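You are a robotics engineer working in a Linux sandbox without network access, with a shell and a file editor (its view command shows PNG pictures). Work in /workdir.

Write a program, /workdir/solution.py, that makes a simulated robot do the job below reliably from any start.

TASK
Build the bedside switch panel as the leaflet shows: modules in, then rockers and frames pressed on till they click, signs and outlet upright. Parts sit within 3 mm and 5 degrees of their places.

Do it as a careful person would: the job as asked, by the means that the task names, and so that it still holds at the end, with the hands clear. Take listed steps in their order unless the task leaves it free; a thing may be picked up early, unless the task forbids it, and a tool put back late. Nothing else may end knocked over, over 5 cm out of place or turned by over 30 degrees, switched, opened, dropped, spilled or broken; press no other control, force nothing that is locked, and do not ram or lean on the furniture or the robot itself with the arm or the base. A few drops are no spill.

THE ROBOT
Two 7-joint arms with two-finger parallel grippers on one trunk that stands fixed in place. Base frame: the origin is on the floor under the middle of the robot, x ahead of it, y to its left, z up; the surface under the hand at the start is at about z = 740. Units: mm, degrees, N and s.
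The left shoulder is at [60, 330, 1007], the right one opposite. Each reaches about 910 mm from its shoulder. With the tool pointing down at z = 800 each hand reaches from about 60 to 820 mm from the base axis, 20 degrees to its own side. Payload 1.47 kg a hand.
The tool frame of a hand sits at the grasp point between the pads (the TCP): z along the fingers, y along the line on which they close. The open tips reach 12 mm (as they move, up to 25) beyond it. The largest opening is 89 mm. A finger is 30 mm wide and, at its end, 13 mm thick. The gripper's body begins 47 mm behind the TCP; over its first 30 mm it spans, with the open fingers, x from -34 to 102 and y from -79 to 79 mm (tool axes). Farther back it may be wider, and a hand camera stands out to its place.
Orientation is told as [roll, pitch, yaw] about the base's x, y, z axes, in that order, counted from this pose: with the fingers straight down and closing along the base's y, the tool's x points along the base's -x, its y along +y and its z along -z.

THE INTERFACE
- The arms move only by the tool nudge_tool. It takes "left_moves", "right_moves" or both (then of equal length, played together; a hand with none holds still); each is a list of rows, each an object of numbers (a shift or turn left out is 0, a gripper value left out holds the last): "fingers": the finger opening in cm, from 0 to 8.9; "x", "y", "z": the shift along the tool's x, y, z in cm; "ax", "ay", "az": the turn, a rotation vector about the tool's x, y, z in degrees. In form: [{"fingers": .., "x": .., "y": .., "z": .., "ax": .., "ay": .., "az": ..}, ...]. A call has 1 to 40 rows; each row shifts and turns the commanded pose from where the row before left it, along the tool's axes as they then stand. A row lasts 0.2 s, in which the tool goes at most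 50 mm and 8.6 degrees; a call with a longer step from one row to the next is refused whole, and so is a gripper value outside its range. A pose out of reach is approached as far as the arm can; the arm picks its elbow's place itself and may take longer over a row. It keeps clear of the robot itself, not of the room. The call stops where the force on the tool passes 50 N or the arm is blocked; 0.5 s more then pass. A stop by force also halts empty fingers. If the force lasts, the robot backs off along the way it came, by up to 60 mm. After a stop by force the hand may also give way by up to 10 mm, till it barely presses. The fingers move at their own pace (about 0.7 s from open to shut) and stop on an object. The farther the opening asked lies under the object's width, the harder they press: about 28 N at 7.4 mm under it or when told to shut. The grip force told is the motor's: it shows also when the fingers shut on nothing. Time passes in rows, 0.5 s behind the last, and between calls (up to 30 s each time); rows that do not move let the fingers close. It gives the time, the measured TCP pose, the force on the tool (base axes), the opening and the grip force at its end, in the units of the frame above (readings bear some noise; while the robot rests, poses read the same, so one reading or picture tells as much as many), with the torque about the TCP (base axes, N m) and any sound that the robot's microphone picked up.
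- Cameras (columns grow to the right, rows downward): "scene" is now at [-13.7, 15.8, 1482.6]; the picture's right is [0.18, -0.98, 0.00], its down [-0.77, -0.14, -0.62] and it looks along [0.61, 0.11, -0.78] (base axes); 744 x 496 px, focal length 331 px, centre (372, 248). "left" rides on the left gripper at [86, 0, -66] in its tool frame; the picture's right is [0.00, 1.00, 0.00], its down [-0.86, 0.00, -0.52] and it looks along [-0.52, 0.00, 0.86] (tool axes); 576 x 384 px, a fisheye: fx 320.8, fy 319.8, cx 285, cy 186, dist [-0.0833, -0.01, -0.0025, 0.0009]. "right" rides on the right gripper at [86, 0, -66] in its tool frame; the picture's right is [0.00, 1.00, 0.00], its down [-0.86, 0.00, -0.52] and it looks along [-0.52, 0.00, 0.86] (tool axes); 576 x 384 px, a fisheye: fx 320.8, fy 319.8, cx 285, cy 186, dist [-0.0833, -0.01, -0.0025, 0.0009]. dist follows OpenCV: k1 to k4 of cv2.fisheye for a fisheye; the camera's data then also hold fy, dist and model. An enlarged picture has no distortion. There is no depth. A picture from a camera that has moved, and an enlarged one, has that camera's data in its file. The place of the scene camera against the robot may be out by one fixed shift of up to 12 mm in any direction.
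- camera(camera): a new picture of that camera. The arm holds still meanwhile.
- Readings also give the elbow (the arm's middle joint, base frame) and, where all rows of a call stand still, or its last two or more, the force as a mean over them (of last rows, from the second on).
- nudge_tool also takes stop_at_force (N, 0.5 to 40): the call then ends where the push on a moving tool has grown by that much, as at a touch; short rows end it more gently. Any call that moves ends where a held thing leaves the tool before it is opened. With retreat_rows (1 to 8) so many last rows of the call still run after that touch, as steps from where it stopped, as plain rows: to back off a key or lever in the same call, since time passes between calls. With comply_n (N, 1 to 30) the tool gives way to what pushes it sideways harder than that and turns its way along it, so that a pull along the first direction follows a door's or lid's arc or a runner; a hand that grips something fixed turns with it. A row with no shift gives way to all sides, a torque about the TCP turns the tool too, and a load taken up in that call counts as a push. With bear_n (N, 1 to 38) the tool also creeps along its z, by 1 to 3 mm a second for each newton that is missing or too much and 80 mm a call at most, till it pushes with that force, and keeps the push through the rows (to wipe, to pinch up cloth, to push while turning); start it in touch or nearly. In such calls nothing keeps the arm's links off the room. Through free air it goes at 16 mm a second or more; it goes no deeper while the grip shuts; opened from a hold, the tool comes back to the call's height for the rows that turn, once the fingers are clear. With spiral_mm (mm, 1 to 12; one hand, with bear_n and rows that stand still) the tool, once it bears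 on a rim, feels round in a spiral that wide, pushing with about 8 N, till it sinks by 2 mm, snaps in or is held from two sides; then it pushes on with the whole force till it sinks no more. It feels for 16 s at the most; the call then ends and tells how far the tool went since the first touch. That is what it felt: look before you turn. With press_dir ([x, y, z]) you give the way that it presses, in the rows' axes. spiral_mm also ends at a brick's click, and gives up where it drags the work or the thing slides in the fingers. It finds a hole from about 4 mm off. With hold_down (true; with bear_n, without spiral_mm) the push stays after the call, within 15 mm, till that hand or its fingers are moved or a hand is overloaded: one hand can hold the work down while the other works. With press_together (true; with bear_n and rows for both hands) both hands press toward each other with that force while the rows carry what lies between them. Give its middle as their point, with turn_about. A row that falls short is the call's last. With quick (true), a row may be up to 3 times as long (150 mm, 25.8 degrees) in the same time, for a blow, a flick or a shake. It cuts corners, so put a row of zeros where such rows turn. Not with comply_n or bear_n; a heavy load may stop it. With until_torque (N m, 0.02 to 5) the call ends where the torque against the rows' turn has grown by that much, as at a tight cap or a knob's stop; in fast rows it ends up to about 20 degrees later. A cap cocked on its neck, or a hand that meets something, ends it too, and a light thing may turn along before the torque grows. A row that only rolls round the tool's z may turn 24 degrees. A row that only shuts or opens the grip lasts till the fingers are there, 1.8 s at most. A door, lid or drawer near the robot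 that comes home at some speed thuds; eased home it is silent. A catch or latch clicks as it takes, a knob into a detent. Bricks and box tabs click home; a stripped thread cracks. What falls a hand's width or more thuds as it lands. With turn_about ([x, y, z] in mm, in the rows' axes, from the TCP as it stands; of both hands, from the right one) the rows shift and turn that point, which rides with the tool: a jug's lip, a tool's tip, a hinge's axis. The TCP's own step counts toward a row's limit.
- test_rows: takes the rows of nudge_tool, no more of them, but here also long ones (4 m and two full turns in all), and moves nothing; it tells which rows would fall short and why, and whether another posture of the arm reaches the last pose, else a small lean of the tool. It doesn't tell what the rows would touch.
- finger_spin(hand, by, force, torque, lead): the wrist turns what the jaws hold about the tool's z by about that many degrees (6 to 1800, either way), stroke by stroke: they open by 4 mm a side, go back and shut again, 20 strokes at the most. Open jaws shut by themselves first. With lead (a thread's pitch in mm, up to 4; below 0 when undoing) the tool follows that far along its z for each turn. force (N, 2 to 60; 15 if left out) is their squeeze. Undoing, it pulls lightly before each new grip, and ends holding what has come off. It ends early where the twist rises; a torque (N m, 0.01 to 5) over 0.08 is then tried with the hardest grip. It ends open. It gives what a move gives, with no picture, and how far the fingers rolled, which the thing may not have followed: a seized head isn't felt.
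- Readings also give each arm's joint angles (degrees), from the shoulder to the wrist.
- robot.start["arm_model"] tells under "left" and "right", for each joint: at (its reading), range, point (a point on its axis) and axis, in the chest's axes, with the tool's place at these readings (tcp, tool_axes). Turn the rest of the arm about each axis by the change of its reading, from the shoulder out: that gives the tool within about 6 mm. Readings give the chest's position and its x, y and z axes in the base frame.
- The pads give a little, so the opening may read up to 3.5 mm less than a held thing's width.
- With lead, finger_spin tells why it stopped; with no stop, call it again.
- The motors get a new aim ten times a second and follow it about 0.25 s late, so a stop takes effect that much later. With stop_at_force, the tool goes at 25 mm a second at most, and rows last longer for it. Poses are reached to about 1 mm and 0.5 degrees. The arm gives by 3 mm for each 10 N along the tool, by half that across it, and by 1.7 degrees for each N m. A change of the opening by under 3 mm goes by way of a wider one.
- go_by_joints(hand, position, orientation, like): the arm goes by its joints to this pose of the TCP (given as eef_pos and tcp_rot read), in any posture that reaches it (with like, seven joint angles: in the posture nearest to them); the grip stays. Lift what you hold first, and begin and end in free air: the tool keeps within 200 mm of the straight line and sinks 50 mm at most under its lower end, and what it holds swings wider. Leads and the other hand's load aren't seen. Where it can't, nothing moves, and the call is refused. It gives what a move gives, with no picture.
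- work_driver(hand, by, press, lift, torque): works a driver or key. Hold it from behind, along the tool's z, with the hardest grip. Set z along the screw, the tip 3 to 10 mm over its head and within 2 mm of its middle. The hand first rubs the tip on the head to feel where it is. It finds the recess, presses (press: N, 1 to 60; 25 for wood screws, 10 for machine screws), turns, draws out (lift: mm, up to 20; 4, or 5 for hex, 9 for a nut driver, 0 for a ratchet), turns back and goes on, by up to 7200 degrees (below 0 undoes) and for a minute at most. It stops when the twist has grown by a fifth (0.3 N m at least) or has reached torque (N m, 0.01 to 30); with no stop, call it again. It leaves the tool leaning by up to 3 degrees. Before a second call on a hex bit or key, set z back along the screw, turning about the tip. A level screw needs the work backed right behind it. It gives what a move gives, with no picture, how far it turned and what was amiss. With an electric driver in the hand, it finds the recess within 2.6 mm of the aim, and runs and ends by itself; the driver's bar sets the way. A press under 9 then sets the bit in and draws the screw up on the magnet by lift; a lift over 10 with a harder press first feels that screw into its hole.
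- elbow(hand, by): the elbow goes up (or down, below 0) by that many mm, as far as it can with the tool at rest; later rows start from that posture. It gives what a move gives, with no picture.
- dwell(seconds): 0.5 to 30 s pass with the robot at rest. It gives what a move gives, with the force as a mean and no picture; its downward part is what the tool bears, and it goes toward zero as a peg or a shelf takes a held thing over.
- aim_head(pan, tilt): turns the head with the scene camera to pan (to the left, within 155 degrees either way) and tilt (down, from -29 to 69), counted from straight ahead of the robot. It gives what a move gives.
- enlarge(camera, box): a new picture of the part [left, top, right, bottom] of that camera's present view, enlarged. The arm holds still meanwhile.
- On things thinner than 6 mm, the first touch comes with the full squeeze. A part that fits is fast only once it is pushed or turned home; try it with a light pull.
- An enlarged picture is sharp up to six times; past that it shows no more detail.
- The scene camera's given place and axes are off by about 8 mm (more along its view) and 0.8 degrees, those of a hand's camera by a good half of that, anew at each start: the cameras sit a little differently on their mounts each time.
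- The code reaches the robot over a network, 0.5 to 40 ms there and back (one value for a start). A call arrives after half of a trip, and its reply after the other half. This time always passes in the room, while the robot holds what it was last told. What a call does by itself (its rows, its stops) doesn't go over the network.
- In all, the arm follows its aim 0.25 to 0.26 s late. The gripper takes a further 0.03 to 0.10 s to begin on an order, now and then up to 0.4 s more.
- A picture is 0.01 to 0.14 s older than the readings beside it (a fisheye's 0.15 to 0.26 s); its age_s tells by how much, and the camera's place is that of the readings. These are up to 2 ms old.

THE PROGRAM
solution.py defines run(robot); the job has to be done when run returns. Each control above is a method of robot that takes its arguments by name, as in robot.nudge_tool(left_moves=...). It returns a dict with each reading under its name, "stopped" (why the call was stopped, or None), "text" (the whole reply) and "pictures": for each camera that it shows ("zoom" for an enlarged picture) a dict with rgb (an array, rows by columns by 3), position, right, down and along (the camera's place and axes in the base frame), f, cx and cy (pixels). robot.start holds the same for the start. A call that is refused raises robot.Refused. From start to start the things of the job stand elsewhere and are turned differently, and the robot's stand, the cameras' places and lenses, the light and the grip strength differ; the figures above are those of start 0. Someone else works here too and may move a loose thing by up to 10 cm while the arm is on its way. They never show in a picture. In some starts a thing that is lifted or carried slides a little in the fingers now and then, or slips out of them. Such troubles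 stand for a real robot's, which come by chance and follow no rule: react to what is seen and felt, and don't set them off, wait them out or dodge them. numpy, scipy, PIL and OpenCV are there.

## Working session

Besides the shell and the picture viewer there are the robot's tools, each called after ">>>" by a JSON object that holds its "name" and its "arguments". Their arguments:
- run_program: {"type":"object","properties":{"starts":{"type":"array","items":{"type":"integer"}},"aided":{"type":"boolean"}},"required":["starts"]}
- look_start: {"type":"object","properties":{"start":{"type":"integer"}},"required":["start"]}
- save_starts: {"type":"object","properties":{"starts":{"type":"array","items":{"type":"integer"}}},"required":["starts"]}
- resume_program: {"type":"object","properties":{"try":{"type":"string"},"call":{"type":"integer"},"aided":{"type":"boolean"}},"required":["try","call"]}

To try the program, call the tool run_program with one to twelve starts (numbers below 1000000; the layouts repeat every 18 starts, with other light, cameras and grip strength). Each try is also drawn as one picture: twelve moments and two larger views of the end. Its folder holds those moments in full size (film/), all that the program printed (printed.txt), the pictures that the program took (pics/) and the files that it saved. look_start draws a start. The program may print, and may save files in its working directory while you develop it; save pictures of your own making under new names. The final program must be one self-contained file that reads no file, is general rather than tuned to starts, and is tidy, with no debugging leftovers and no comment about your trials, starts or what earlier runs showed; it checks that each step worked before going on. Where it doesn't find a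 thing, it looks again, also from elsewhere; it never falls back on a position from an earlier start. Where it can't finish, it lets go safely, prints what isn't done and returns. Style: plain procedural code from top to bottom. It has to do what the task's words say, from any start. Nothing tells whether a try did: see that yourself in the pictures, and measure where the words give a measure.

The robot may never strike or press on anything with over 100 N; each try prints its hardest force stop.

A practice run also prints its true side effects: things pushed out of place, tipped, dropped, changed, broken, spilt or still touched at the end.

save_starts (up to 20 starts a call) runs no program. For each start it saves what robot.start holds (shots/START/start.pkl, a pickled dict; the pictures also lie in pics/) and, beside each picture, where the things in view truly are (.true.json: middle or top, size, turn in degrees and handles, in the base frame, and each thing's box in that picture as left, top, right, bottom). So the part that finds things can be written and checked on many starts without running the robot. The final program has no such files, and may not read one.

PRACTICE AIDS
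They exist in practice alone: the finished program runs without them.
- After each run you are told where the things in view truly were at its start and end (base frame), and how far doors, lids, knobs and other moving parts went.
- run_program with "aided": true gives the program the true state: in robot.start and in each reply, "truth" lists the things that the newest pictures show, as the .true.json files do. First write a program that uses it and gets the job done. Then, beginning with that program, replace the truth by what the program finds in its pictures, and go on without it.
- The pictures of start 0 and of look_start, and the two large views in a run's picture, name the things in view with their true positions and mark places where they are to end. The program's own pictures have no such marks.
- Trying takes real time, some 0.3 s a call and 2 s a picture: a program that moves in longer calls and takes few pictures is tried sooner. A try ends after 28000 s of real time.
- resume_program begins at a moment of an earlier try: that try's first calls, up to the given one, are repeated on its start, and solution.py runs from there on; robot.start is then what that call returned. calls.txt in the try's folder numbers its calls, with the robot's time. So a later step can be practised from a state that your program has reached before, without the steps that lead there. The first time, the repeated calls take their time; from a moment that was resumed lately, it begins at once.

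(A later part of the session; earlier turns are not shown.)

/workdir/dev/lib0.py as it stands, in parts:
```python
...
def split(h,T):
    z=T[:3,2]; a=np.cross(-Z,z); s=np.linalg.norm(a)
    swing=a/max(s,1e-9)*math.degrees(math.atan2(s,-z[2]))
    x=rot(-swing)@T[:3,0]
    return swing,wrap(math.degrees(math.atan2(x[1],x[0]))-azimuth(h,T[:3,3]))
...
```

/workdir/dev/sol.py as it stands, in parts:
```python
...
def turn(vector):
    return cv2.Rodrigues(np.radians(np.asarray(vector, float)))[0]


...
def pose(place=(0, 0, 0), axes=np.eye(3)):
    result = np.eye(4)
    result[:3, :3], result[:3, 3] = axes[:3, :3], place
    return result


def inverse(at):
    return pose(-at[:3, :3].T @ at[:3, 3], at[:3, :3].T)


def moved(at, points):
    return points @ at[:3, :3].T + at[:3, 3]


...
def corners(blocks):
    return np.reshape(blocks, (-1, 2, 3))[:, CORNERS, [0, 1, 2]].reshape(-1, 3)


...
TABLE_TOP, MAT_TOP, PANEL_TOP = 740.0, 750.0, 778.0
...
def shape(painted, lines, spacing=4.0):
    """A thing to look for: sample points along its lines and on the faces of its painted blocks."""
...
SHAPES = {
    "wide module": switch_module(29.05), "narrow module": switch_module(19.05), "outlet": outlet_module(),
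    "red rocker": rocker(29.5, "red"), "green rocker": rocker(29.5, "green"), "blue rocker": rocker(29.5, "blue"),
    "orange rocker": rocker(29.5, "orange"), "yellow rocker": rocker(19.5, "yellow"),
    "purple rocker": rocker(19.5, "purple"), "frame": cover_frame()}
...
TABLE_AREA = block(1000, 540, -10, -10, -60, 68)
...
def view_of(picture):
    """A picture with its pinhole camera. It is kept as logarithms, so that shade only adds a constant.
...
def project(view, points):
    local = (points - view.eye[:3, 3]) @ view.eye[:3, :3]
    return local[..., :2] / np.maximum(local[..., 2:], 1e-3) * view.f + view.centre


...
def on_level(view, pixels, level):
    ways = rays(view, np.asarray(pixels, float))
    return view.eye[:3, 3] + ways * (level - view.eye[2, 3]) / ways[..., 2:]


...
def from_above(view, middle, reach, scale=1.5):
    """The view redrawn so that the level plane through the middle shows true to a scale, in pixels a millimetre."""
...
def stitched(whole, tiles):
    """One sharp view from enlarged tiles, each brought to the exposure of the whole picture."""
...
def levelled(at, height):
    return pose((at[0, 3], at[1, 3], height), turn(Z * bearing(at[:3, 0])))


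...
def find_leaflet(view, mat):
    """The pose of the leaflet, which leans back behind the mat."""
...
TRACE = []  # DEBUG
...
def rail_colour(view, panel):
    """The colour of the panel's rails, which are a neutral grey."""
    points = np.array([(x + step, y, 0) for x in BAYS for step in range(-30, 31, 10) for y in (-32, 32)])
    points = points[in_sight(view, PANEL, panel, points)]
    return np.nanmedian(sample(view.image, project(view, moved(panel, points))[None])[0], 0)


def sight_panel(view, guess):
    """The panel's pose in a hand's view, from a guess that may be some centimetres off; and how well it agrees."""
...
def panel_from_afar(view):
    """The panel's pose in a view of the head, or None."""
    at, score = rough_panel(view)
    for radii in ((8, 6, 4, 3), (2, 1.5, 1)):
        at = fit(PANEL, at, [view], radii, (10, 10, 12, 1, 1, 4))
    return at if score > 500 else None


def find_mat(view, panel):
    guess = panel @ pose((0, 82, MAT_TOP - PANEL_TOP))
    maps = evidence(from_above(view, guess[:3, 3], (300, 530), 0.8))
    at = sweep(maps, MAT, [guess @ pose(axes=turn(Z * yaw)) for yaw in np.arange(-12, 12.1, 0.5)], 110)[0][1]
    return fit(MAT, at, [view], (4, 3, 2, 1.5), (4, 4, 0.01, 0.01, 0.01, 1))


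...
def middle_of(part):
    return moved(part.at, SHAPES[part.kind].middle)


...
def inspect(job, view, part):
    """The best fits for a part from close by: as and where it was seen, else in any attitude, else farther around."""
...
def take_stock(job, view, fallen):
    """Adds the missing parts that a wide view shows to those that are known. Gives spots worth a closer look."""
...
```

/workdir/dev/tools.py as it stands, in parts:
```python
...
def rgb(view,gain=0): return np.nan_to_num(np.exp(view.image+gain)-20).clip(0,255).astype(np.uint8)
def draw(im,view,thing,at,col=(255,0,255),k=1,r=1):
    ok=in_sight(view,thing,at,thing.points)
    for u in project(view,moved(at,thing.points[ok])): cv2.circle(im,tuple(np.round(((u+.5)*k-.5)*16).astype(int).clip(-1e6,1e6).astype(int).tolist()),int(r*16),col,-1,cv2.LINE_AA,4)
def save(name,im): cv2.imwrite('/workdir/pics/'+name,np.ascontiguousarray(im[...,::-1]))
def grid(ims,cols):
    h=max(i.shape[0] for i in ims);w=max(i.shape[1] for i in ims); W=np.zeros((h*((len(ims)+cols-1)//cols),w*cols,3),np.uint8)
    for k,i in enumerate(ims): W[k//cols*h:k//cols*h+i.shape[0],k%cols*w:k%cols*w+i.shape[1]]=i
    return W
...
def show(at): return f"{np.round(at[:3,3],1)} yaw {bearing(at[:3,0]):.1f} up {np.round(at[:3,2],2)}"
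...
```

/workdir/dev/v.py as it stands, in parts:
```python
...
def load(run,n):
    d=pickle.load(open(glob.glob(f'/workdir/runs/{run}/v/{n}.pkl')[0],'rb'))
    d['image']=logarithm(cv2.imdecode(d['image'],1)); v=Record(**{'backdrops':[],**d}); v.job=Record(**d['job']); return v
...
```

View /workdir/runs/035_start54050/film.png

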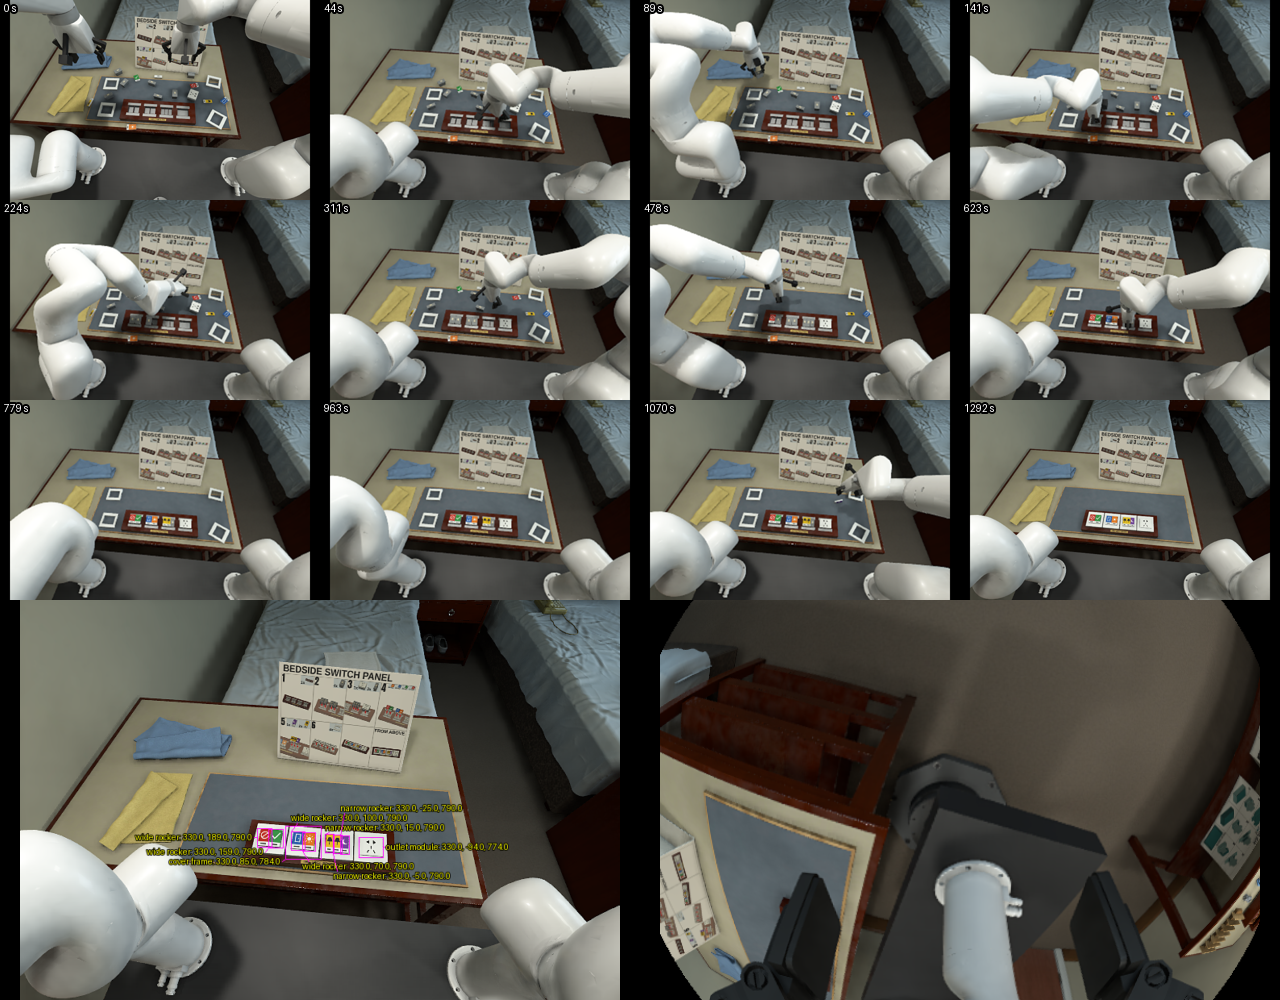

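```bash
cd /workdir; awk '$2>625 && $2<1075' runs/035_start54050/calls.txt | awk '{printf "%s:%s:%s  ", $1,$2,substr($4,1,5)} END{print ""}' | fold -w 220; python3 - <<'E'
import glob,json,numpy as np
for f in sorted(glob.glob('/workdir/runs/035_start54050/pics/*.json')):
    n=int(f.split('/')[-1][:3])
    if 490<n<800:
        d=json.load(open(f)); print(f.split('/')[-1],np.round(d['position']),np.round(d['along'],2),round(d['f']))
E
```

```text
522:625.5:nudge  523:627.1:go_by  524:628.8:go_by  525:631.0:go_by  526:632.9:go_by  527:634.1:go_by  528:635.1:dwell  529:635.1:enlar  530:638.2:nudge  531:638.9:go_by  532:641.4:nudge  533:642.9:nudge  534:644.2:nudge 
 535:645.8:go_by  536:647.1:go_by  537:650.2:nudge  538:651.8:nudge  539:652.7:nudge  540:653.8:nudge  541:654.9:nudge  542:655.8:nudge  543:656.7:go_by  544:657.7:dwell  545:657.7:enlar  546:660.1:nudge  547:660.9:go_by
  548:663.2:nudge  549:664.6:nudge  550:665.9:nudge  551:667.1:go_by  552:668.2:go_by  553:669.2:dwell  554:669.2:enlar  555:670.4:nudge  556:671.7:nudge  557:672.4:go_by  558:673.1:go_by  559:673.9:go_by  560:674.9:dwel
l  561:674.9:enlar  562:676.2:go_by  563:676.9:go_by  564:677.6:go_by  565:678.3:go_by  566:679.3:dwell  567:679.3:enlar  568:681.5:nudge  569:682.4:nudge  570:683.4:nudge  571:684.6:nudge  572:685.9:nudge  573:688.3:go_
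by  574:690.9:nudge  575:693.9:go_by  576:694.9:dwell  577:694.9:enlar  578:707.2:go_by  579:710.0:go_by  580:711.0:dwell  581:711.0:enlar  582:724.8:go_by  583:725.8:dwell  584:725.8:enlar  585:740.0:go_by  586:741.0:dw
ell  587:741.0:enlar  588:755.0:go_by  589:756.5:nudge  590:757.2:go_by  591:759.7:nudge  592:760.6:nudge  593:761.5:nudge  594:762.6:nudge  595:764.0:nudge  596:765.1:nudge  597:766.0:go_by  598:767.0:dwell  599:767.1:e
nlar  600:779.3:go_by  601:780.3:dwell  602:780.3:enlar  603:791.7:go_by  604:792.7:dwell  605:792.7:enlar  606:804.4:go_by  607:805.4:dwell  608:805.4:enlar  609:817.7:go_by  610:818.9:nudge  611:819.7:go_by  612:822.2:
nudge  613:823.1:nudge  614:824.0:nudge  615:825.1:nudge  616:826.4:nudge  617:827.5:nudge  618:828.3:go_by  619:829.3:dwell  620:829.3:enlar  621:841.7:go_by  622:842.7:dwell  623:842.7:enlar  624:853.6:go_by  625:854.9
:go_by  626:855.9:dwell  627:855.9:enlar  628:867.3:go_by  629:868.2:go_by  630:869.2:dwell  631:869.2:enlar  632:882.6:go_by  633:883.7:dwell  634:883.7:enlar  635:894.9:go_by  636:896.0:go_by  637:897.0:go_by  638:898.
0:go_by  639:898.9:go_by  640:899.9:go_by  641:900.9:dwell  642:900.9:enlar  643:912.6:go_by  644:913.6:go_by  645:914.6:go_by  646:915.6:go_by  647:916.6:go_by  648:917.6:go_by  649:918.6:dwell  650:918.6:enlar  651:930
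.0:go_by  652:931.2:go_by  653:932.3:go_by  654:933.3:dwell  655:933.3:enlar  656:944.9:go_by  657:946.3:go_by  658:947.7:go_by  659:948.7:dwell  660:948.7:enlar  661:963.2:go_by  662:964.5:go_by  663:964.5:camer  664:96
4.5:enlar  665:964.5:enlar  666:964.6:enlar  667:964.6:enlar  668:964.6:enlar  669:964.6:enlar  670:964.7:enlar  671:964.7:enlar  672:964.8:enlar  673:972.6:go_by  674:974.8:go_by  675:976.3:go_by  676:977.9:go_by  677:9
78.9:dwell  678:978.9:enlar  679:982.3:nudge  680:983.8:go_by  681:986.3:nudge  682:987.7:nudge  683:989.0:nudge  684:991.0:go_by  685:993.1:go_by  686:996.2:nudge  687:997.7:nudge  688:998.6:nudge  689:999.8:nudge  690:
1001.9:nudge  691:1002.8:nudge  692:1004.0:go_by  693:1005.4:go_by  694:1006.8:go_by  695:1007.7:nudge  696:1008.7:dwell  697:1008.8:enlar  698:1011.4:nudge  699:1012.9:go_by  700:1014.3:go_by  701:1015.6:go_by  702:1016
.5:nudge  703:1017.5:dwell  704:1017.5:enlar  705:1020.5:nudge  706:1021.8:go_by  707:1023.1:go_by  708:1024.5:go_by  709:1025.5:nudge  710:1026.4:nudge  711:1027.1:go_by  712:1029.2:nudge  713:1031.2:nudge  714:1031.9:n
udge  715:1033.3:nudge  716:1035.8:nudge  717:1037.3:go_by  718:1038.8:go_by  719:1040.0:go_by  720:1042.1:go_by  721:1043.2:nudge  722:1046.3:nudge  723:1047.6:nudge  724:1048.5:nudge  725:1049.6:nudge  726:1051.6:nudge
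  727:1052.7:nudge  728:1054.1:go_by  729:1055.4:go_by  730:1056.9:go_by  731:1057.8:nudge  732:1058.8:dwell  733:1058.8:enlar  734:1061.3:nudge  735:1062.7:go_by  736:1064.0:go_by  737:1065.0:nudge  738:1066.0:dwell  73
9:1066.0:enlar  740:1068.3:nudge  741:1069.6:go_by  742:1071.1:go_by  743:1072.0:nudge  744:1072.9:nudge  745:1073.7:go_by  
494_zoom.json [328. 186. 879.] [ 0.01 -0.53 -0.85] 481
502_zoom.json [316. 188. 915.] [-0.51 -0.08 -0.85] 506
519_zoom.json [530. 117. 923.] [-0.44 -0.26 -0.86] 515
527_zoom.json [330. 153. 904.] [-0.   -0.52 -0.85] 481
533_zoom.json [330. 153. 880.] [-0.   -0.53 -0.85] 481
543_zoom.json [ 506. -234.  923.] [-0.52 -0.04 -0.85] 521
552_zoom.json [329.  82. 905.] [ 0.   -0.52 -0.85] 481
557_zoom.json [330.  83. 879.] [-0.01 -0.54 -0.84] 481
560_zoom.json [333.  82. 881.] [-0.03 -0.52 -0.86] 481
564_zoom.json [332.  75. 889.] [-0.02 -0.43 -0.9 ] 481
578_zoom.json [372. 529. 921.] [-0.04 -0.53 -0.85] 527
595_zoom.json [534. 199. 926.] [-0.5   0.14 -0.86] 504
604_zoom.json [329. -61. 908.] [ 0.    0.52 -0.85] 488
611_zoom.json [329. -63. 887.] [ 0.01  0.53 -0.85] 493
617_zoom.json [329. -61. 889.] [ 0.01  0.51 -0.86] 493
629_zoom.json [210. 572. 957.] [-0.04  0.03 -1.  ] 524
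633_zoom.json [ 93. 558. 960.] [ 0.34 -0.39 -0.86] 502
636_zoom.json [236. 478. 960.] [-0.51  0.08 -0.86] 503
640_zoom.json [ 48. 504. 924.] [ 0.27  0.45 -0.85] 535
652_zoom.json [217. 602. 925.] [-0.61  0.02 -0.8 ] 525
656_zoom.json [ 35. 642. 963.] [ 0.45 -0.26 -0.86] 501
659_zoom.json [  2. 779. 923.] [ 0.27 -0.54 -0.8 ] 517
662_zoom.json [-62. 633. 962.] [ 0.51 -0.11 -0.86] 501
675_zoom.json [-74. 779. 923.] [ 0.18 -0.53 -0.83] 535
678_zoom.json [-123.  686.  953.] [ 0.51 -0.04 -0.86] 502
682_zoom.json [-22. 712. 916.] [ 0.31 -0.58 -0.75] 523
687_zoom.json [-20. 688. 948.] [ 0.48 -0.18 -0.86] 501
690_zoom.json [142. 770. 949.] [-0.49 -0.18 -0.86] 502
698_zoom.json [102. 829. 932.] [-0.33 -0.28 -0.9 ] 416
707_zoom.json [108. 832. 929.] [-0.2  -0.26 -0.95] 450
712_zoom.json [101. 832. 931.] [ 0.04 -0.27 -0.96] 485
717_zoom.json [ 90. 830. 933.] [-0.33 -0.23 -0.91] 497
721_scene.json [ -17.    8. 1477.] [ 0.57  0.05 -0.82] 361
722_zoom.json [ -17.    8. 1477.] [ 0.57  0.05 -0.82] 1297
723_zoom.json [ -17.    8. 1477.] [ 0.57  0.05 -0.82] 1297
724_zoom.json [ -17.    8. 1477.] [ 0.57  0.05 -0.82] 1297
725_zoom.json [ -17.    8. 1477.] [ 0.57  0.05 -0.82] 1297
726_zoom.json [ -17.    8. 1477.] [ 0.57  0.05 -0.82] 1297
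727_zoom.json [ -17.    8. 1477.] [ 0.57  0.05 -0.82] 1297
728_zoom.json [ -17.    8. 1477.] [ 0.57  0.05 -0.82] 1297
729_zoom.json [ -17.    8. 1477.] [ 0.57  0.05 -0.82] 1297
730_zoom.json [ -17.    8. 1477.] [ 0.57  0.05 -0.82] 1297
736_zoom.json [504.  56. 915.] [ 0.52  0.01 -0.86] 521
755_zoom.json [ 445. -206.  967.] [ 0.38  0.13 -0.91] 542
763_zoom.json [494. -99. 928.] [ 0.21 -0.48 -0.85] 516
792_zoom.json [ 454. -193.  972.] [ 0.17  0.06 -0.98] 539
798_zoom.json [ 590. -148.  929.] [-0.49 -0.15 -0.86] 537
```

```bash
cd /workdir; python3 - <<'E'
import glob,cv2,numpy as np
r='runs/035_start54050/pics/'
ims=[]
for n in (629,633,636,640,652,656,659,662,675,678,682,687,690,698,707,717):
    im=cv2.resize(cv2.imread(f'{r}{n}_zoom.png'),(380,380),interpolation=cv2.INTER_AREA); cv2.putText(im,str(n),(3,18),0,.7,(0,255,255),2); ims.append(im)
cv2.imwrite('pics/chase.png',np.vstack([np.hstack(ims[k:k+4]) for k in range(0,16,4)]))
E
```

```text
(no output)
```

View /workdir/pics/chase.png

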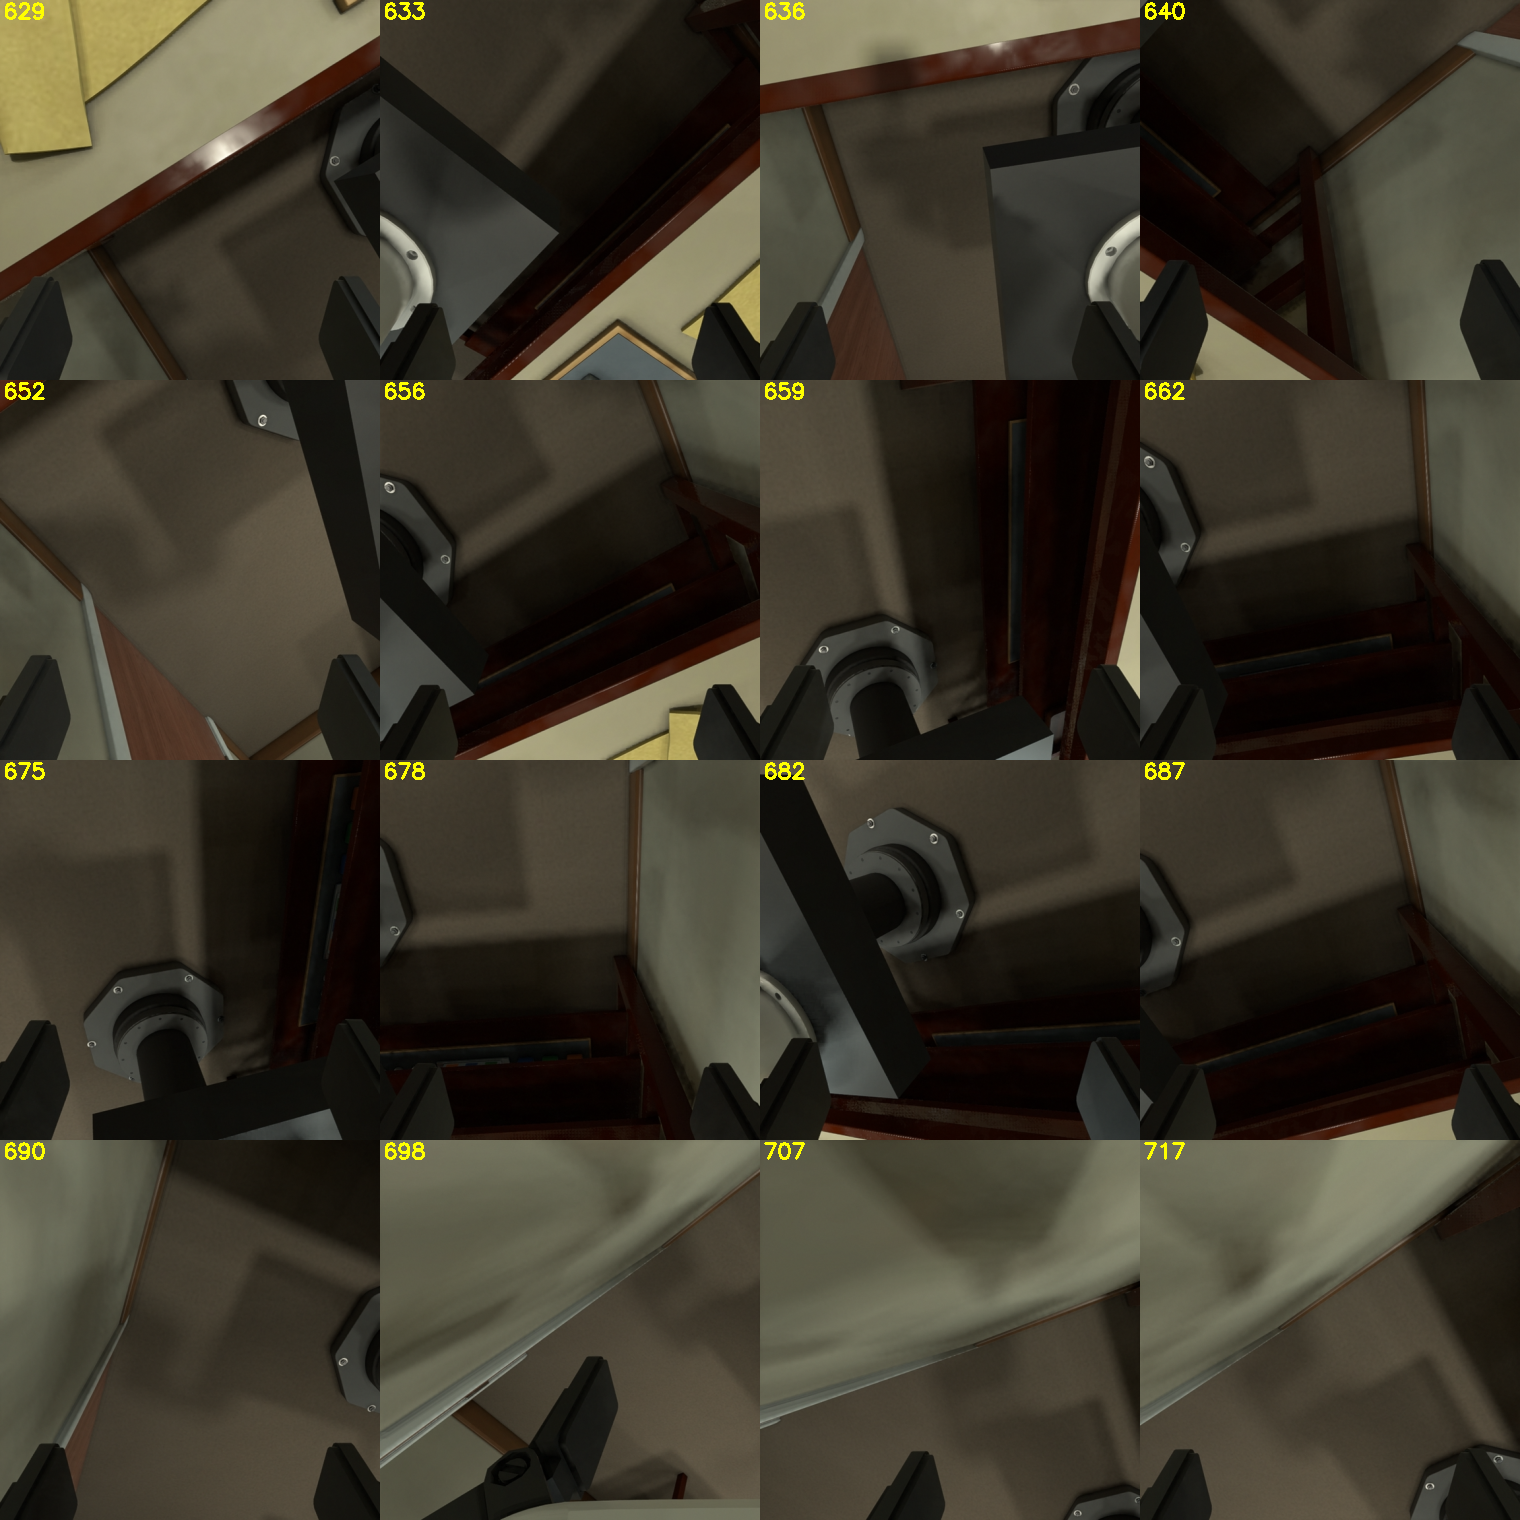

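```bash
cd /workdir; cat dev/t50.py; sed -n 1,40p dev/t48.py; cat dev/v.py; ls dev
```

```text
"""mat, leaflet and survey on the first head views of stored runs, against what those runs found"""
from v import *
import os,re
cv2.setNumThreads(1)
def one(run):
    v=load(run,1); ns=sorted(int(os.path.basename(p)[:-4]) for p in glob.glob(f'/workdir/runs/{run}/v/[0-9]*.pkl'))
    job=next(x.job for x in (load(run,n) for n in ns[9:]) if x.by in('inspect','examine'))
    v.eye=v.eye@inverse(v.job.mount['scene'])@job.mount['scene']; v.white=job.white['scene']
    m=find_mat(v,job.panel); l=find_leaflet(v,m); old=job.loose; job.loose=[]; job.phantoms=[]
    f=lambda a,b:f'{length((a-b)[:3,3]):.1f}/{length(turn_vector(inverse(a)@b)):.1f}'
    t=time.process_time(); take_stock(job,v,False); t=time.process_time()-t
    bad=[p.kind for p in job.loose if not any(o.kind==p.kind and length(middle_of(o)-middle_of(p))<6 for o in old)]
    m0=re.search(r"stock (\d+)",open(f'/workdir/runs/{run}/log.txt').read())[1]
    return f'{run} mat {f(m,job.mat)} leaflet {f(l,job.leaflet)} n {len(job.loose)} was {m0} differ {bad} missing {missing_kinds(job)} {t:.0f}s'
if __name__=='__main__':
    from multiprocessing import Pool
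    runs=[os.path.basename(p) for a in sys.argv[1:] for p in sorted(glob.glob(f'/workdir/runs/{a}*')) if len(glob.glob(p+'/v/*'))>20]
    for r in Pool(2).imap(one,runs): print(r,flush=True)
"""re-run examine on stored views: t48.py run n,n[,n][:kind] ..."""
from v import *
import sol
cv2.setNumThreads(1)
def redo(run,ns,kind=None,add=False):
    vs=[load(run,n) for n in ns]; job=vs[0].job; job.readings={}
    part=min(job.loose,key=lambda p:length(middle_of(p)-vs[0].spot))
    for p in job.loose: p.sure=True
    if add:
        seat=min((s for st in LEAFLET_STEPS for s in st if s.kind==part.kind and not any(s.kind==d.kind and alike(s.at,d.at,1,1) for d in job.done)),key=lambda s:length(((job.panel@s.at)-part.at)[:3,3])); job.done.append(seat)
    if kind: part.kind=kind
    part.fallen=True; leads=[changed(part,eye=vs[0].eye)]; t=time.process_time()
    for v in vs: leads+=inspect(job,v,part)
    r=triangulate(job,part,vs,leads)
    print(run,ns,part.kind,'ADD'*add,middle_of(r).round(1),show(r.at).split('yaw')[1],f'w{r.worth:.0f} q{r.quality:.2f} a{r.agreement:.2f} gap{gaps(r.at[None],SHAPES[r.kind].hull,built(job))[0]:.1f} {time.process_time()-t:.0f}s',flush=True)
    return vs,r
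if __name__=='__main__':
    ims=[]
    for a in sys.argv[1:]:
        if '_' in a: run=a; continue
        ns,_,kind=a.partition(':'); vs,r=redo(run,[int(n) for n in ns.split(',')],kind.replace('-',' ').strip('+') or None,kind.endswith('+'))
        for v in vs:
            im=rgb(v).copy(); v.screens=[]; draw(im,v,SHAPES[r.kind],r.at,r=1.1); ims.append(cv2.resize(im,(400,400),interpolation=cv2.INTER_AREA))
    save("v.png",grid(ims,4))
"""show stored views: v.py run n n n"""
from tools import *
def load(run,n):
    d=pickle.load(open(glob.glob(f'/workdir/runs/{run}/v/{n}.pkl')[0],'rb'))
    d['image']=logarithm(cv2.imdecode(d['image'],1)); v=Record(**{'backdrops':[],**d}); v.job=Record(**d['job']); return v
def locs(run):
    out=[]
    with open(f'/workdir/runs/{run}/v/locate.pkl','rb') as f:
        while True:
            try: out.append(pickle.load(f))
            except EOFError: return out
if __name__=='__main__':
    ims=[]
    for a in sys.argv[1:]:
        if not a.isdigit(): run=a; L=locs(run); continue
        v=load(run,a); im=rgb(v).copy()
        for l in L:
            if l[0]==int(a) and hasattr(l[-1],'at'): draw(im,v,SHAPES[l[-1].kind],l[-1].at,(255,0,255) if l[-1].quality>.4 else (0,255,255),r=.9)
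        k=440/im.shape[0]; im=cv2.resize(im,None,fx=k,fy=k,interpolation=cv2.INTER_AREA)
        cv2.putText(im,f'{a} {v.by}',(3,14),0,.5,(255,255,0),1); ims.append(im)
    save('v.png',grid(ims,min(3,len(ims))))
__pycache__
base.py
build.sh
cal0.py
crops.py
dims.py
drop.txt
ed.py
ends.py
exp.py
final.sh
final_034.py
fk.py
leaf.py
lib0.py
mont.py
mos.py
notes.py
p.sh
press.py
r2.py
rect.py
sol.py
sol_024.py
sol_before_tidy.py
solution_wrap.py
t1.py
t10.py
t11.py
t12.py
t13.py
t14.py
t15.py
t16.py
t17.py
t18.py
t19.py
t2.py
t20.py
t21.py
t22.py
t23.py
t24.py
t25.py
t26.py
t27.py
t28.py
t29.py
t3.py
t30.py
t31.py
t32.py
t33.py
t34.py
t35.py
t36.py
t37.py
t38.py
t39.py
t4.py
t40.py
t41.py
t42.py
t43.py
t44.py
t45.py
t46.py
t47.py
t48.py
t49.py
t5.py
t50.py
t6.py
t7.py
t8.py
t9.py
tools.py
v.py
wrap.py
```

```bash
cd /workdir/dev; cat tools.py; cat > t51.py <<'E'
"""rebuild the first head view of a final run from its pics; survey"""
from v import *
import json,sol
cv2.setNumThreads(1)
def pic(f):
    d=json.load(open(f[:-4]+'.json')); d['rgb']=cv2.imread(f)[...,::-1].copy(); return d
def head(run,which=0):
    fs=sorted(glob.glob(f'/workdir/runs/{run}/pics/*.png'),key=lambda f:int(f.split('/')[-1].split('_')[0]))
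    ks=[k for k,f in enumerate(fs) if f.endswith('scene.png') and not f.endswith('/000_scene.png')]
    k=ks[which]; whole=view_of(pic(fs[k])); tiles=[]
    for f in fs[k+1:]:
        p=pic(f)
        if p['position'][2]<1400 or not f.endswith('zoom.png'): break
        tiles.append(view_of(p))
    return stitched(whole,tiles)
def setup(run):
    v=head(run); seen=panel_from_afar(v)
    job=Record(loose=[],done=[],blocked=[],phantoms=[],unseen=[],panel=levelled(seen,PANEL_TOP),readings={})
    v.eye=job.panel@inverse(seen)@v.eye; v.white=rail_colour(v,job.panel)
    job.mat=find_mat(v,job.panel); job.leaflet=find_leaflet(v,job.mat)
    return job,v
if __name__=='__main__':
    job,v=setup(sys.argv[1]); print(show(job.panel),show(job.mat))
    sol.TRACE.clear(); leads=take_stock(job,v,False)
    for kinds,spot,top,p in sol.TRACE: print(len(kinds),spot.round(),f'{top:.2f}',p.kind,show(p.at),f'q{p.quality:.2f} a{p.agreement:.2f}','mat',moved(inverse(job.mat),middle_of(p)).round())
    a=from_above(v,job.mat[:3,3]-Z*10,(420,800),0.9); im=rgb(a).copy()
    for p in job.loose: draw(im,a,SHAPES[p.kind],p.at)
    cv2.polylines(im,[np.int32(project(a,moved(job.mat,corners(TABLE_AREA)[[0,2,6,4]])))],True,(0,255,255),1)
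    save('v.png',np.rot90(im))
E
python3 t51.py 035_start54050
```

```text
import sys,glob,pickle,json,time
sys.path.insert(0,'/workdir/dev')
from sol import *
np.set_printoptions(suppress=True,precision=2,linewidth=170)
def scene(s):
    out,_=pickle.load(open(glob.glob(f'/workdir/runs/01[123]_start{s}/scene.pkl')[0],'rb'))
    tiles=out[1:]
    return stitched(view_of(out[0]),[view_of(t) for t in tiles])
def rgb(view,gain=0): return np.nan_to_num(np.exp(view.image+gain)-20).clip(0,255).astype(np.uint8)
def draw(im,view,thing,at,col=(255,0,255),k=1,r=1):
    ok=in_sight(view,thing,at,thing.points)
    for u in project(view,moved(at,thing.points[ok])): cv2.circle(im,tuple(np.round(((u+.5)*k-.5)*16).astype(int).clip(-1e6,1e6).astype(int).tolist()),int(r*16),col,-1,cv2.LINE_AA,4)
def save(name,im): cv2.imwrite('/workdir/pics/'+name,np.ascontiguousarray(im[...,::-1]))
def grid(ims,cols):
    h=max(i.shape[0] for i in ims);w=max(i.shape[1] for i in ims); W=np.zeros((h*((len(ims)+cols-1)//cols),w*cols,3),np.uint8)
    for k,i in enumerate(ims): W[k//cols*h:k//cols*h+i.shape[0],k%cols*w:k%cols*w+i.shape[1]]=i
    return W
def truth(s):
    out=[]
    for c in ('scene','left','right'):
        for t in json.load(open(f'/workdir/shots/{s%18}/pics/000_{c}.true.json'))['things']:
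            if not any(o['name']==t['name'] and o['centre']==t['centre'] for o in out): out.append(t)
    return out
def show(at): return f"{np.round(at[:3,3],1)} yaw {bearing(at[:3,0]):.1f} up {np.round(at[:3,2],2)}"
def aligned(s):
    v=scene(s); P,_=rough_panel(v)
    Q=fit(PANEL,P,[v],(8,6,4,3),(10,10,12,1,1,4)); Q=fit(PANEL,Q,[v],(2,1.5,1),(10,10,12,1,1,4))
    K=pose([Q[0,3],Q[1,3],PANEL_TOP],turn(Z*-90)); v.eye=K@inverse(Q)@v.eye
    return v,K
def lines_shape(lines,counts,blocks=()):
    P=[];W=[];S=[]
    for (a,b),n in zip(lines,counts):
        a=np.array(a,float);b=np.array(b,float)
        P+=[a+(b-a)*(k+.5)/n for k in range(n)];W+=[(b-a)/length(b-a)]*n;S+=[length(b-a)/n]*n
    return Record(points=np.array(P),ways=np.array(W),shares=np.array(S),blocks=np.array(blocks).reshape(-1,2,3),corners=np.zeros((1,3)))
def rect(x0,x1,y0,y1,z): return [[(x0,y0,z),(x1,y0,z)],[(x0,y1,z),(x1,y1,z)],[(x0,y0,z),(x0,y1,z)],[(x1,y0,z),(x1,y1,z)]]
def fit_dims(fn,d0,cases,radii,sig=3,spacing=4):
    """fn(d)->(lines,blocks); cases=[(view,pose)] with fixed poses"""
    d=np.array(d0,float); counts=[max(1,round(length(np.subtract(b,a))/spacing)) for a,b in fn(d)[0]]
    for r in radii:
        sh=lines_shape(fn(d)[0],counts,fn(d)[1]); obs=[]
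        for v,at in cases:
            p,n,w=match_edges(v,sh,at,r); idx=length(p[:,None]-sh.points).argmin(1) if len(p) else np.zeros(0,int); obs.append((idx,n,w))
        def res(e):
            P=lines_shape(fn(e)[0],counts).points
            return np.concatenate([((moved(at,P[i])-v.eye[:3,3])*n).sum(1)*np.sqrt(w/spacing) for (v,at),(i,n,w) in zip(cases,obs)]+[(e-d0)/sig*.2])
        d=least_squares(res,d,loss='cauchy',f_scale=r/3).x
    return d,np.median(np.abs(res(d)))
def prepared(s):
    v=scene(s); v.eye,K=pickle.load(open(f'/tmp/al{s}.pkl','rb'))
    pts=np.array([(x+dx,y,0.) for x in BAYS for y in (-30,30) for dx in (-20,0,20)])
    v.white=np.nanmedian(sample(v.image,project(v,moved(K,pts))[None])[0],0)
    return v,Record(panel=K,mat=K@pose((0,82.4,-28)))
def logged(z): return Record(**{**z,'image':logarithm(z['image'])})
[332.4  37.4 778. ] yaw -90.2 up [0. 0. 1.] [414.3  36.7 750. ] yaw -90.2 up [0. 0. 1.]
1 [ 311. -278.  760.] 0.87 frame [ 310.9 -278.   750.3] yaw 149.4 up [0.   0.01 1.  ] q0.71 a0.91 mat [ 315. -102.    6.]
1 [329. 322. 760.] 0.87 frame [328.2 322.  750.1] yaw 90.0 up [ 0. -0.  1.] q0.64 a0.95 mat [-285.  -87.    6.]
1 [507. 340. 760.] 0.87 frame [505.3 338.4 750.2] yaw 92.4 up [-0. -0.  1.] q0.63 a0.96 mat [-302.   90.    6.]
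1 [ 565. -294.  760.] 0.86 frame [ 564.1 -293.8  750.6] yaw 75.7 up [-0.01  0.01  1.  ] q0.59 a0.89 mat [330. 151.   7.]
1 [ 455. -160.  760.] 0.87 outlet [ 446.  -154.9  750.3] yaw 159.6 up [-0.01 -0.    1.  ] q0.80 a0.95 mat [192.  32.  18.]
1 [ 519. -156.  760.] 0.79 red rocker [ 530.  -171.5  750.6] yaw 16.4 up [ 0.02 -0.01  1.  ] q0.65 a0.99 mat [208. 117.   5.]
1 [245. 156. 760.] 0.80 orange rocker [241.8 172.4 741.2] yaw -174.6 up [-0.03  0.03  1.  ] q0.69 a0.91 mat [-135. -173.   -5.]
1 [ 419. -238.  760.] 0.90 yellow rocker [ 421.5 -243.   750.2] yaw -175.9 up [-0.01 -0.01  1.  ] q0.68 a0.93 mat [280.   8.   4.]
1 [373. 430. 760.] 0.61 yellow rocker [372.8 432.7 746.3] yaw 72.3 up [0.   0.38 0.92] q0.41 a0.76 mat [-397.  -43.   -0.]
1 [573. 200. 760.] 0.95 green rocker [563.2 190.2 750.4] yaw -63.6 up [0.01 0.01 1.  ] q0.77 a0.91 mat [-154.  148.    4.]
1 [ 429. -346.  760.] 0.77 blue rocker [ 433.  -342.   750.8] yaw 41.9 up [ 0.03 -0.01  1.  ] q0.74 a1.00 mat [379.  20.   5.]
2 [607. 308. 760.] 0.97 wide module [606.4 317.2 740.5] yaw 38.4 up [-0.03 -0.01  1.  ] q0.71 a0.86 mat [-281.  191.    8.]
2 [ 613. -160.  760.] 0.90 wide module [ 599.4 -155.1  753.3] yaw -0.1 up [ 1.   -0.07  0.06] q0.57 a0.91 mat [192. 203.   4.]
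2 [451. -52. 760.] 0.87 wide module [450.4 -51.4 750.3] yaw 89.0 up [-0.01  0.01  1.  ] q0.71 a0.99 mat [88. 36. 17.]
2 [511. 268. 760.] 0.82 wide module [510.6 255.7 750.5] yaw 60.1 up [-0.02 -0.01  1.  ] q0.44 a0.84 mat [-219.   95.   17.]
2 [415. 348. 760.] 0.78 narrow module [411.8 328.5 750.3] yaw 33.2 up [-0.02  0.    1.  ] q0.58 a0.96 mat [-292.   -4.   17.]
2 [529.  80. 760.] 0.77 narrow module [520.1  88.7 750.3] yaw 160.2 up [-0.01 -0.    1.  ] q0.63 a0.92 mat [-52. 105.  17.]
2 [433.  36. 760.] 0.72 narrow module [425.8  46.  750.2] yaw 164.7 up [-0.01 -0.    1.  ] q0.67 a0.93 mat [-9. 11. 17.]
6 [223. 556. 760.] 0.93 purple rocker [214.4 571.1 750.9] yaw 148.5 up [ 0.83 -0.54 -0.14] q0.45 a0.70 mat [-532. -198.    0.]
```

View /workdir/pics/v.png

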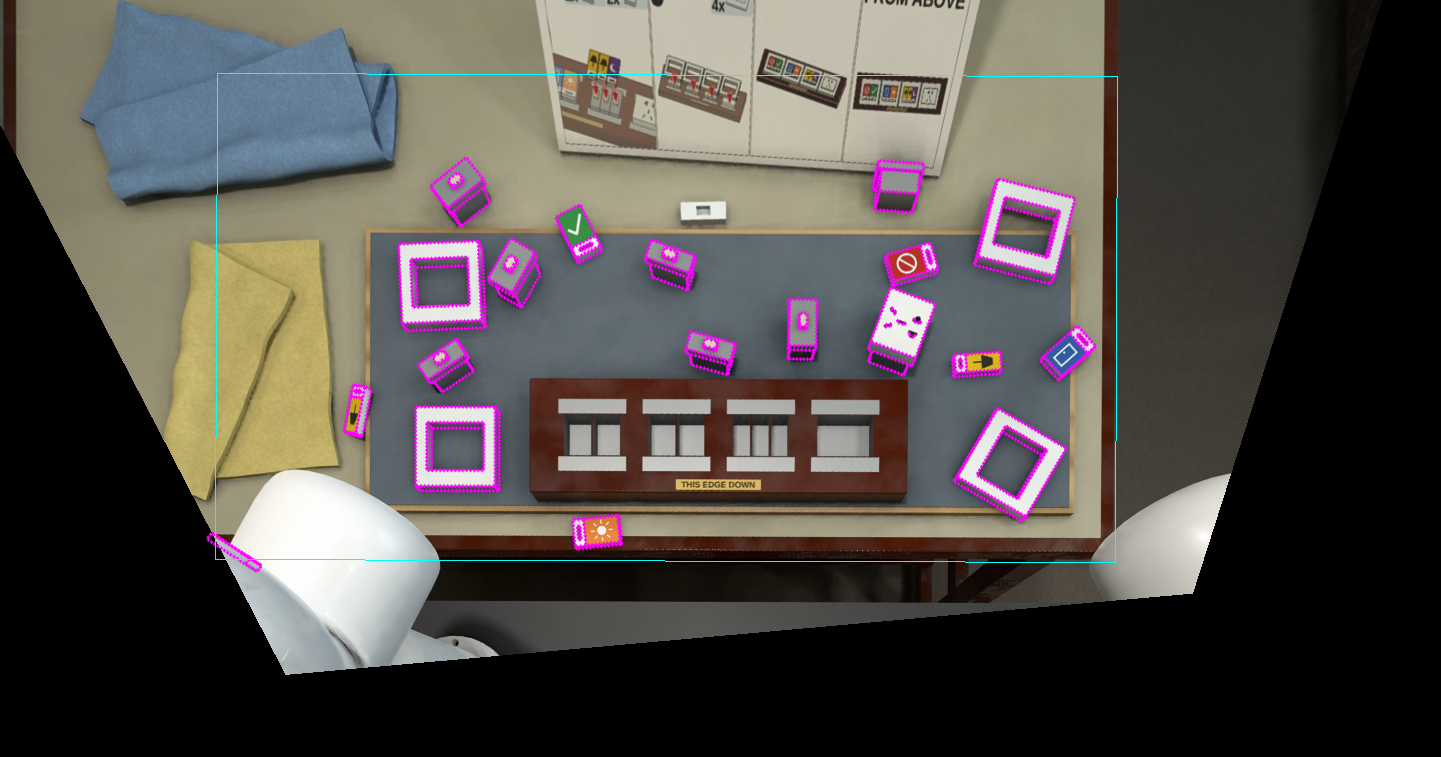

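```bash
cd /workdir/dev; cat > t52.py <<'E'
"""close views of the chase in 035_54050"""
from t51 import *
run='035_start54050'
job,hv=setup(run); job.loose=[]
def handv(n,white=None):
    v=view_of(pic(f'/workdir/runs/{run}/pics/{n:03d}_zoom.png'))
    return v
fs=sorted(int(f.split('/')[-1].split('_')[0]) for f in glob.glob(f'/workdir/runs/{run}/pics/*_zoom.png'))
v=handv(fs[9]); at,s=sight_panel(v,job.panel); white=rail_colour(v,at); print('white',white,s)
def one(n):
    v=handv(n); v.white=white
    # tool from camera: use the full-lens pose approx: fingers unknown -> skip
    spot=on_level(v,np.array(v.image.shape[1::-1])/2,745.)
    part=Record(kind='purple rocker',at=pose(spot,turn(Y*90)),sure=False,fallen=False,failures=[])
    job.loose=[part]; t=time.process_time()
    r=inspect(job,v,part)[0]
    im=rgb(v,0.6).copy(); draw(im,v,SHAPES[r.kind],r.at,r=1.2); im=cv2.resize(im,(380,380),interpolation=cv2.INTER_AREA)
    px=project(v,middle_of(r)).astype(int).clip(5,v.image.shape[0]-6)
    cv2.putText(im,f'{n} q{r.quality:.2f} a{r.agreement:.2f}',(3,18),0,.6,(255,255,0),2)
    print(n,r.kind,show(r.at),f'q{r.quality:.2f} a{r.agreement:.2f}',rgb(v)[px[1]-3:px[1]+3,px[0]-3:px[0]+3].mean((0,1)),f'{time.process_time()-t:.0f}s',flush=True)
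    return im
if __name__=='__main__':
    from multiprocessing import Pool
    save('v.png',grid(Pool(2).map(one,[629,633,636,640,652,656,659,662,675,678,682,687]),4))
E
nproc; python3 t52.py
```

```text
2
white [5.09 5.11 5.03] 0.8929307482434481
629 red rocker [239.5 541.4 749.9] yaw -0.1 up [ 0.07 -0.04 -1.  ] q0.33 a0.48 [149.86 144.39 113.75] 27s
636 purple rocker [ 96.8 583.  751.2] yaw 138.1 up [0.6  0.8  0.01] q0.74 a0.88 [96.36 99.22 90.11] 28s
633 orange rocker [114.3 507.  754.3] yaw -89.6 up [0.4  0.29 0.87] q0.31 a0.49 [21.36 17.06  9.67] 28s
640 purple rocker [134.7 517.7 757.6] yaw 132.3 up [ 0.89 -0.01  0.46] q0.63 a0.98 [7.97 8.36 6.39] 28s
652 purple rocker [162.8 643.8 756.2] yaw 49.2 up [-0.   -0.97 -0.24] q0.44 a0.71 [54.47 49.14 37.14] 28s
659 orange rocker [ 49.4 717.  755.9] yaw 179.5 up [ 0.18 -0.21 -0.96] q0.29 a0.54 [30.06 26.75 17.17] 29s
656 purple rocker [ 28.7 541.4 760.9] yaw 70.4 up [-0.48  0.25 -0.84] q0.34 a0.61 [51.   51.61 45.58] 28s
662 purple rocker [-43.  674.7 758.8] yaw 26.9 up [0.   0.97 0.24] q0.55 a0.95 [56.56 40.17 23.58] 27s
682 purple rocker [115.8 670.8 755.7] yaw -54.8 up [-0.2   0.89 -0.4 ] q0.54 a0.78 [9.03 9.22 7.  ] 27s
675 purple rocker [-66.5 616.  760.8] yaw 179.2 up [-0.01 -0.57 -0.82] q0.27 a0.61 [16.17 14.81 10.58] 27s
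687 purple rocker [ 54.2 742.4 753.4] yaw 52.5 up [ 0.56 -0.83 -0.05] q0.63 a0.79 [61.72 59.28 45.94] 28s
678 purple rocker [  6.1 751.7 751.3] yaw -22.2 up [ 0.41 -0.91 -0.05] q0.57 a0.68 [55.06 53.   38.86] 28s
```

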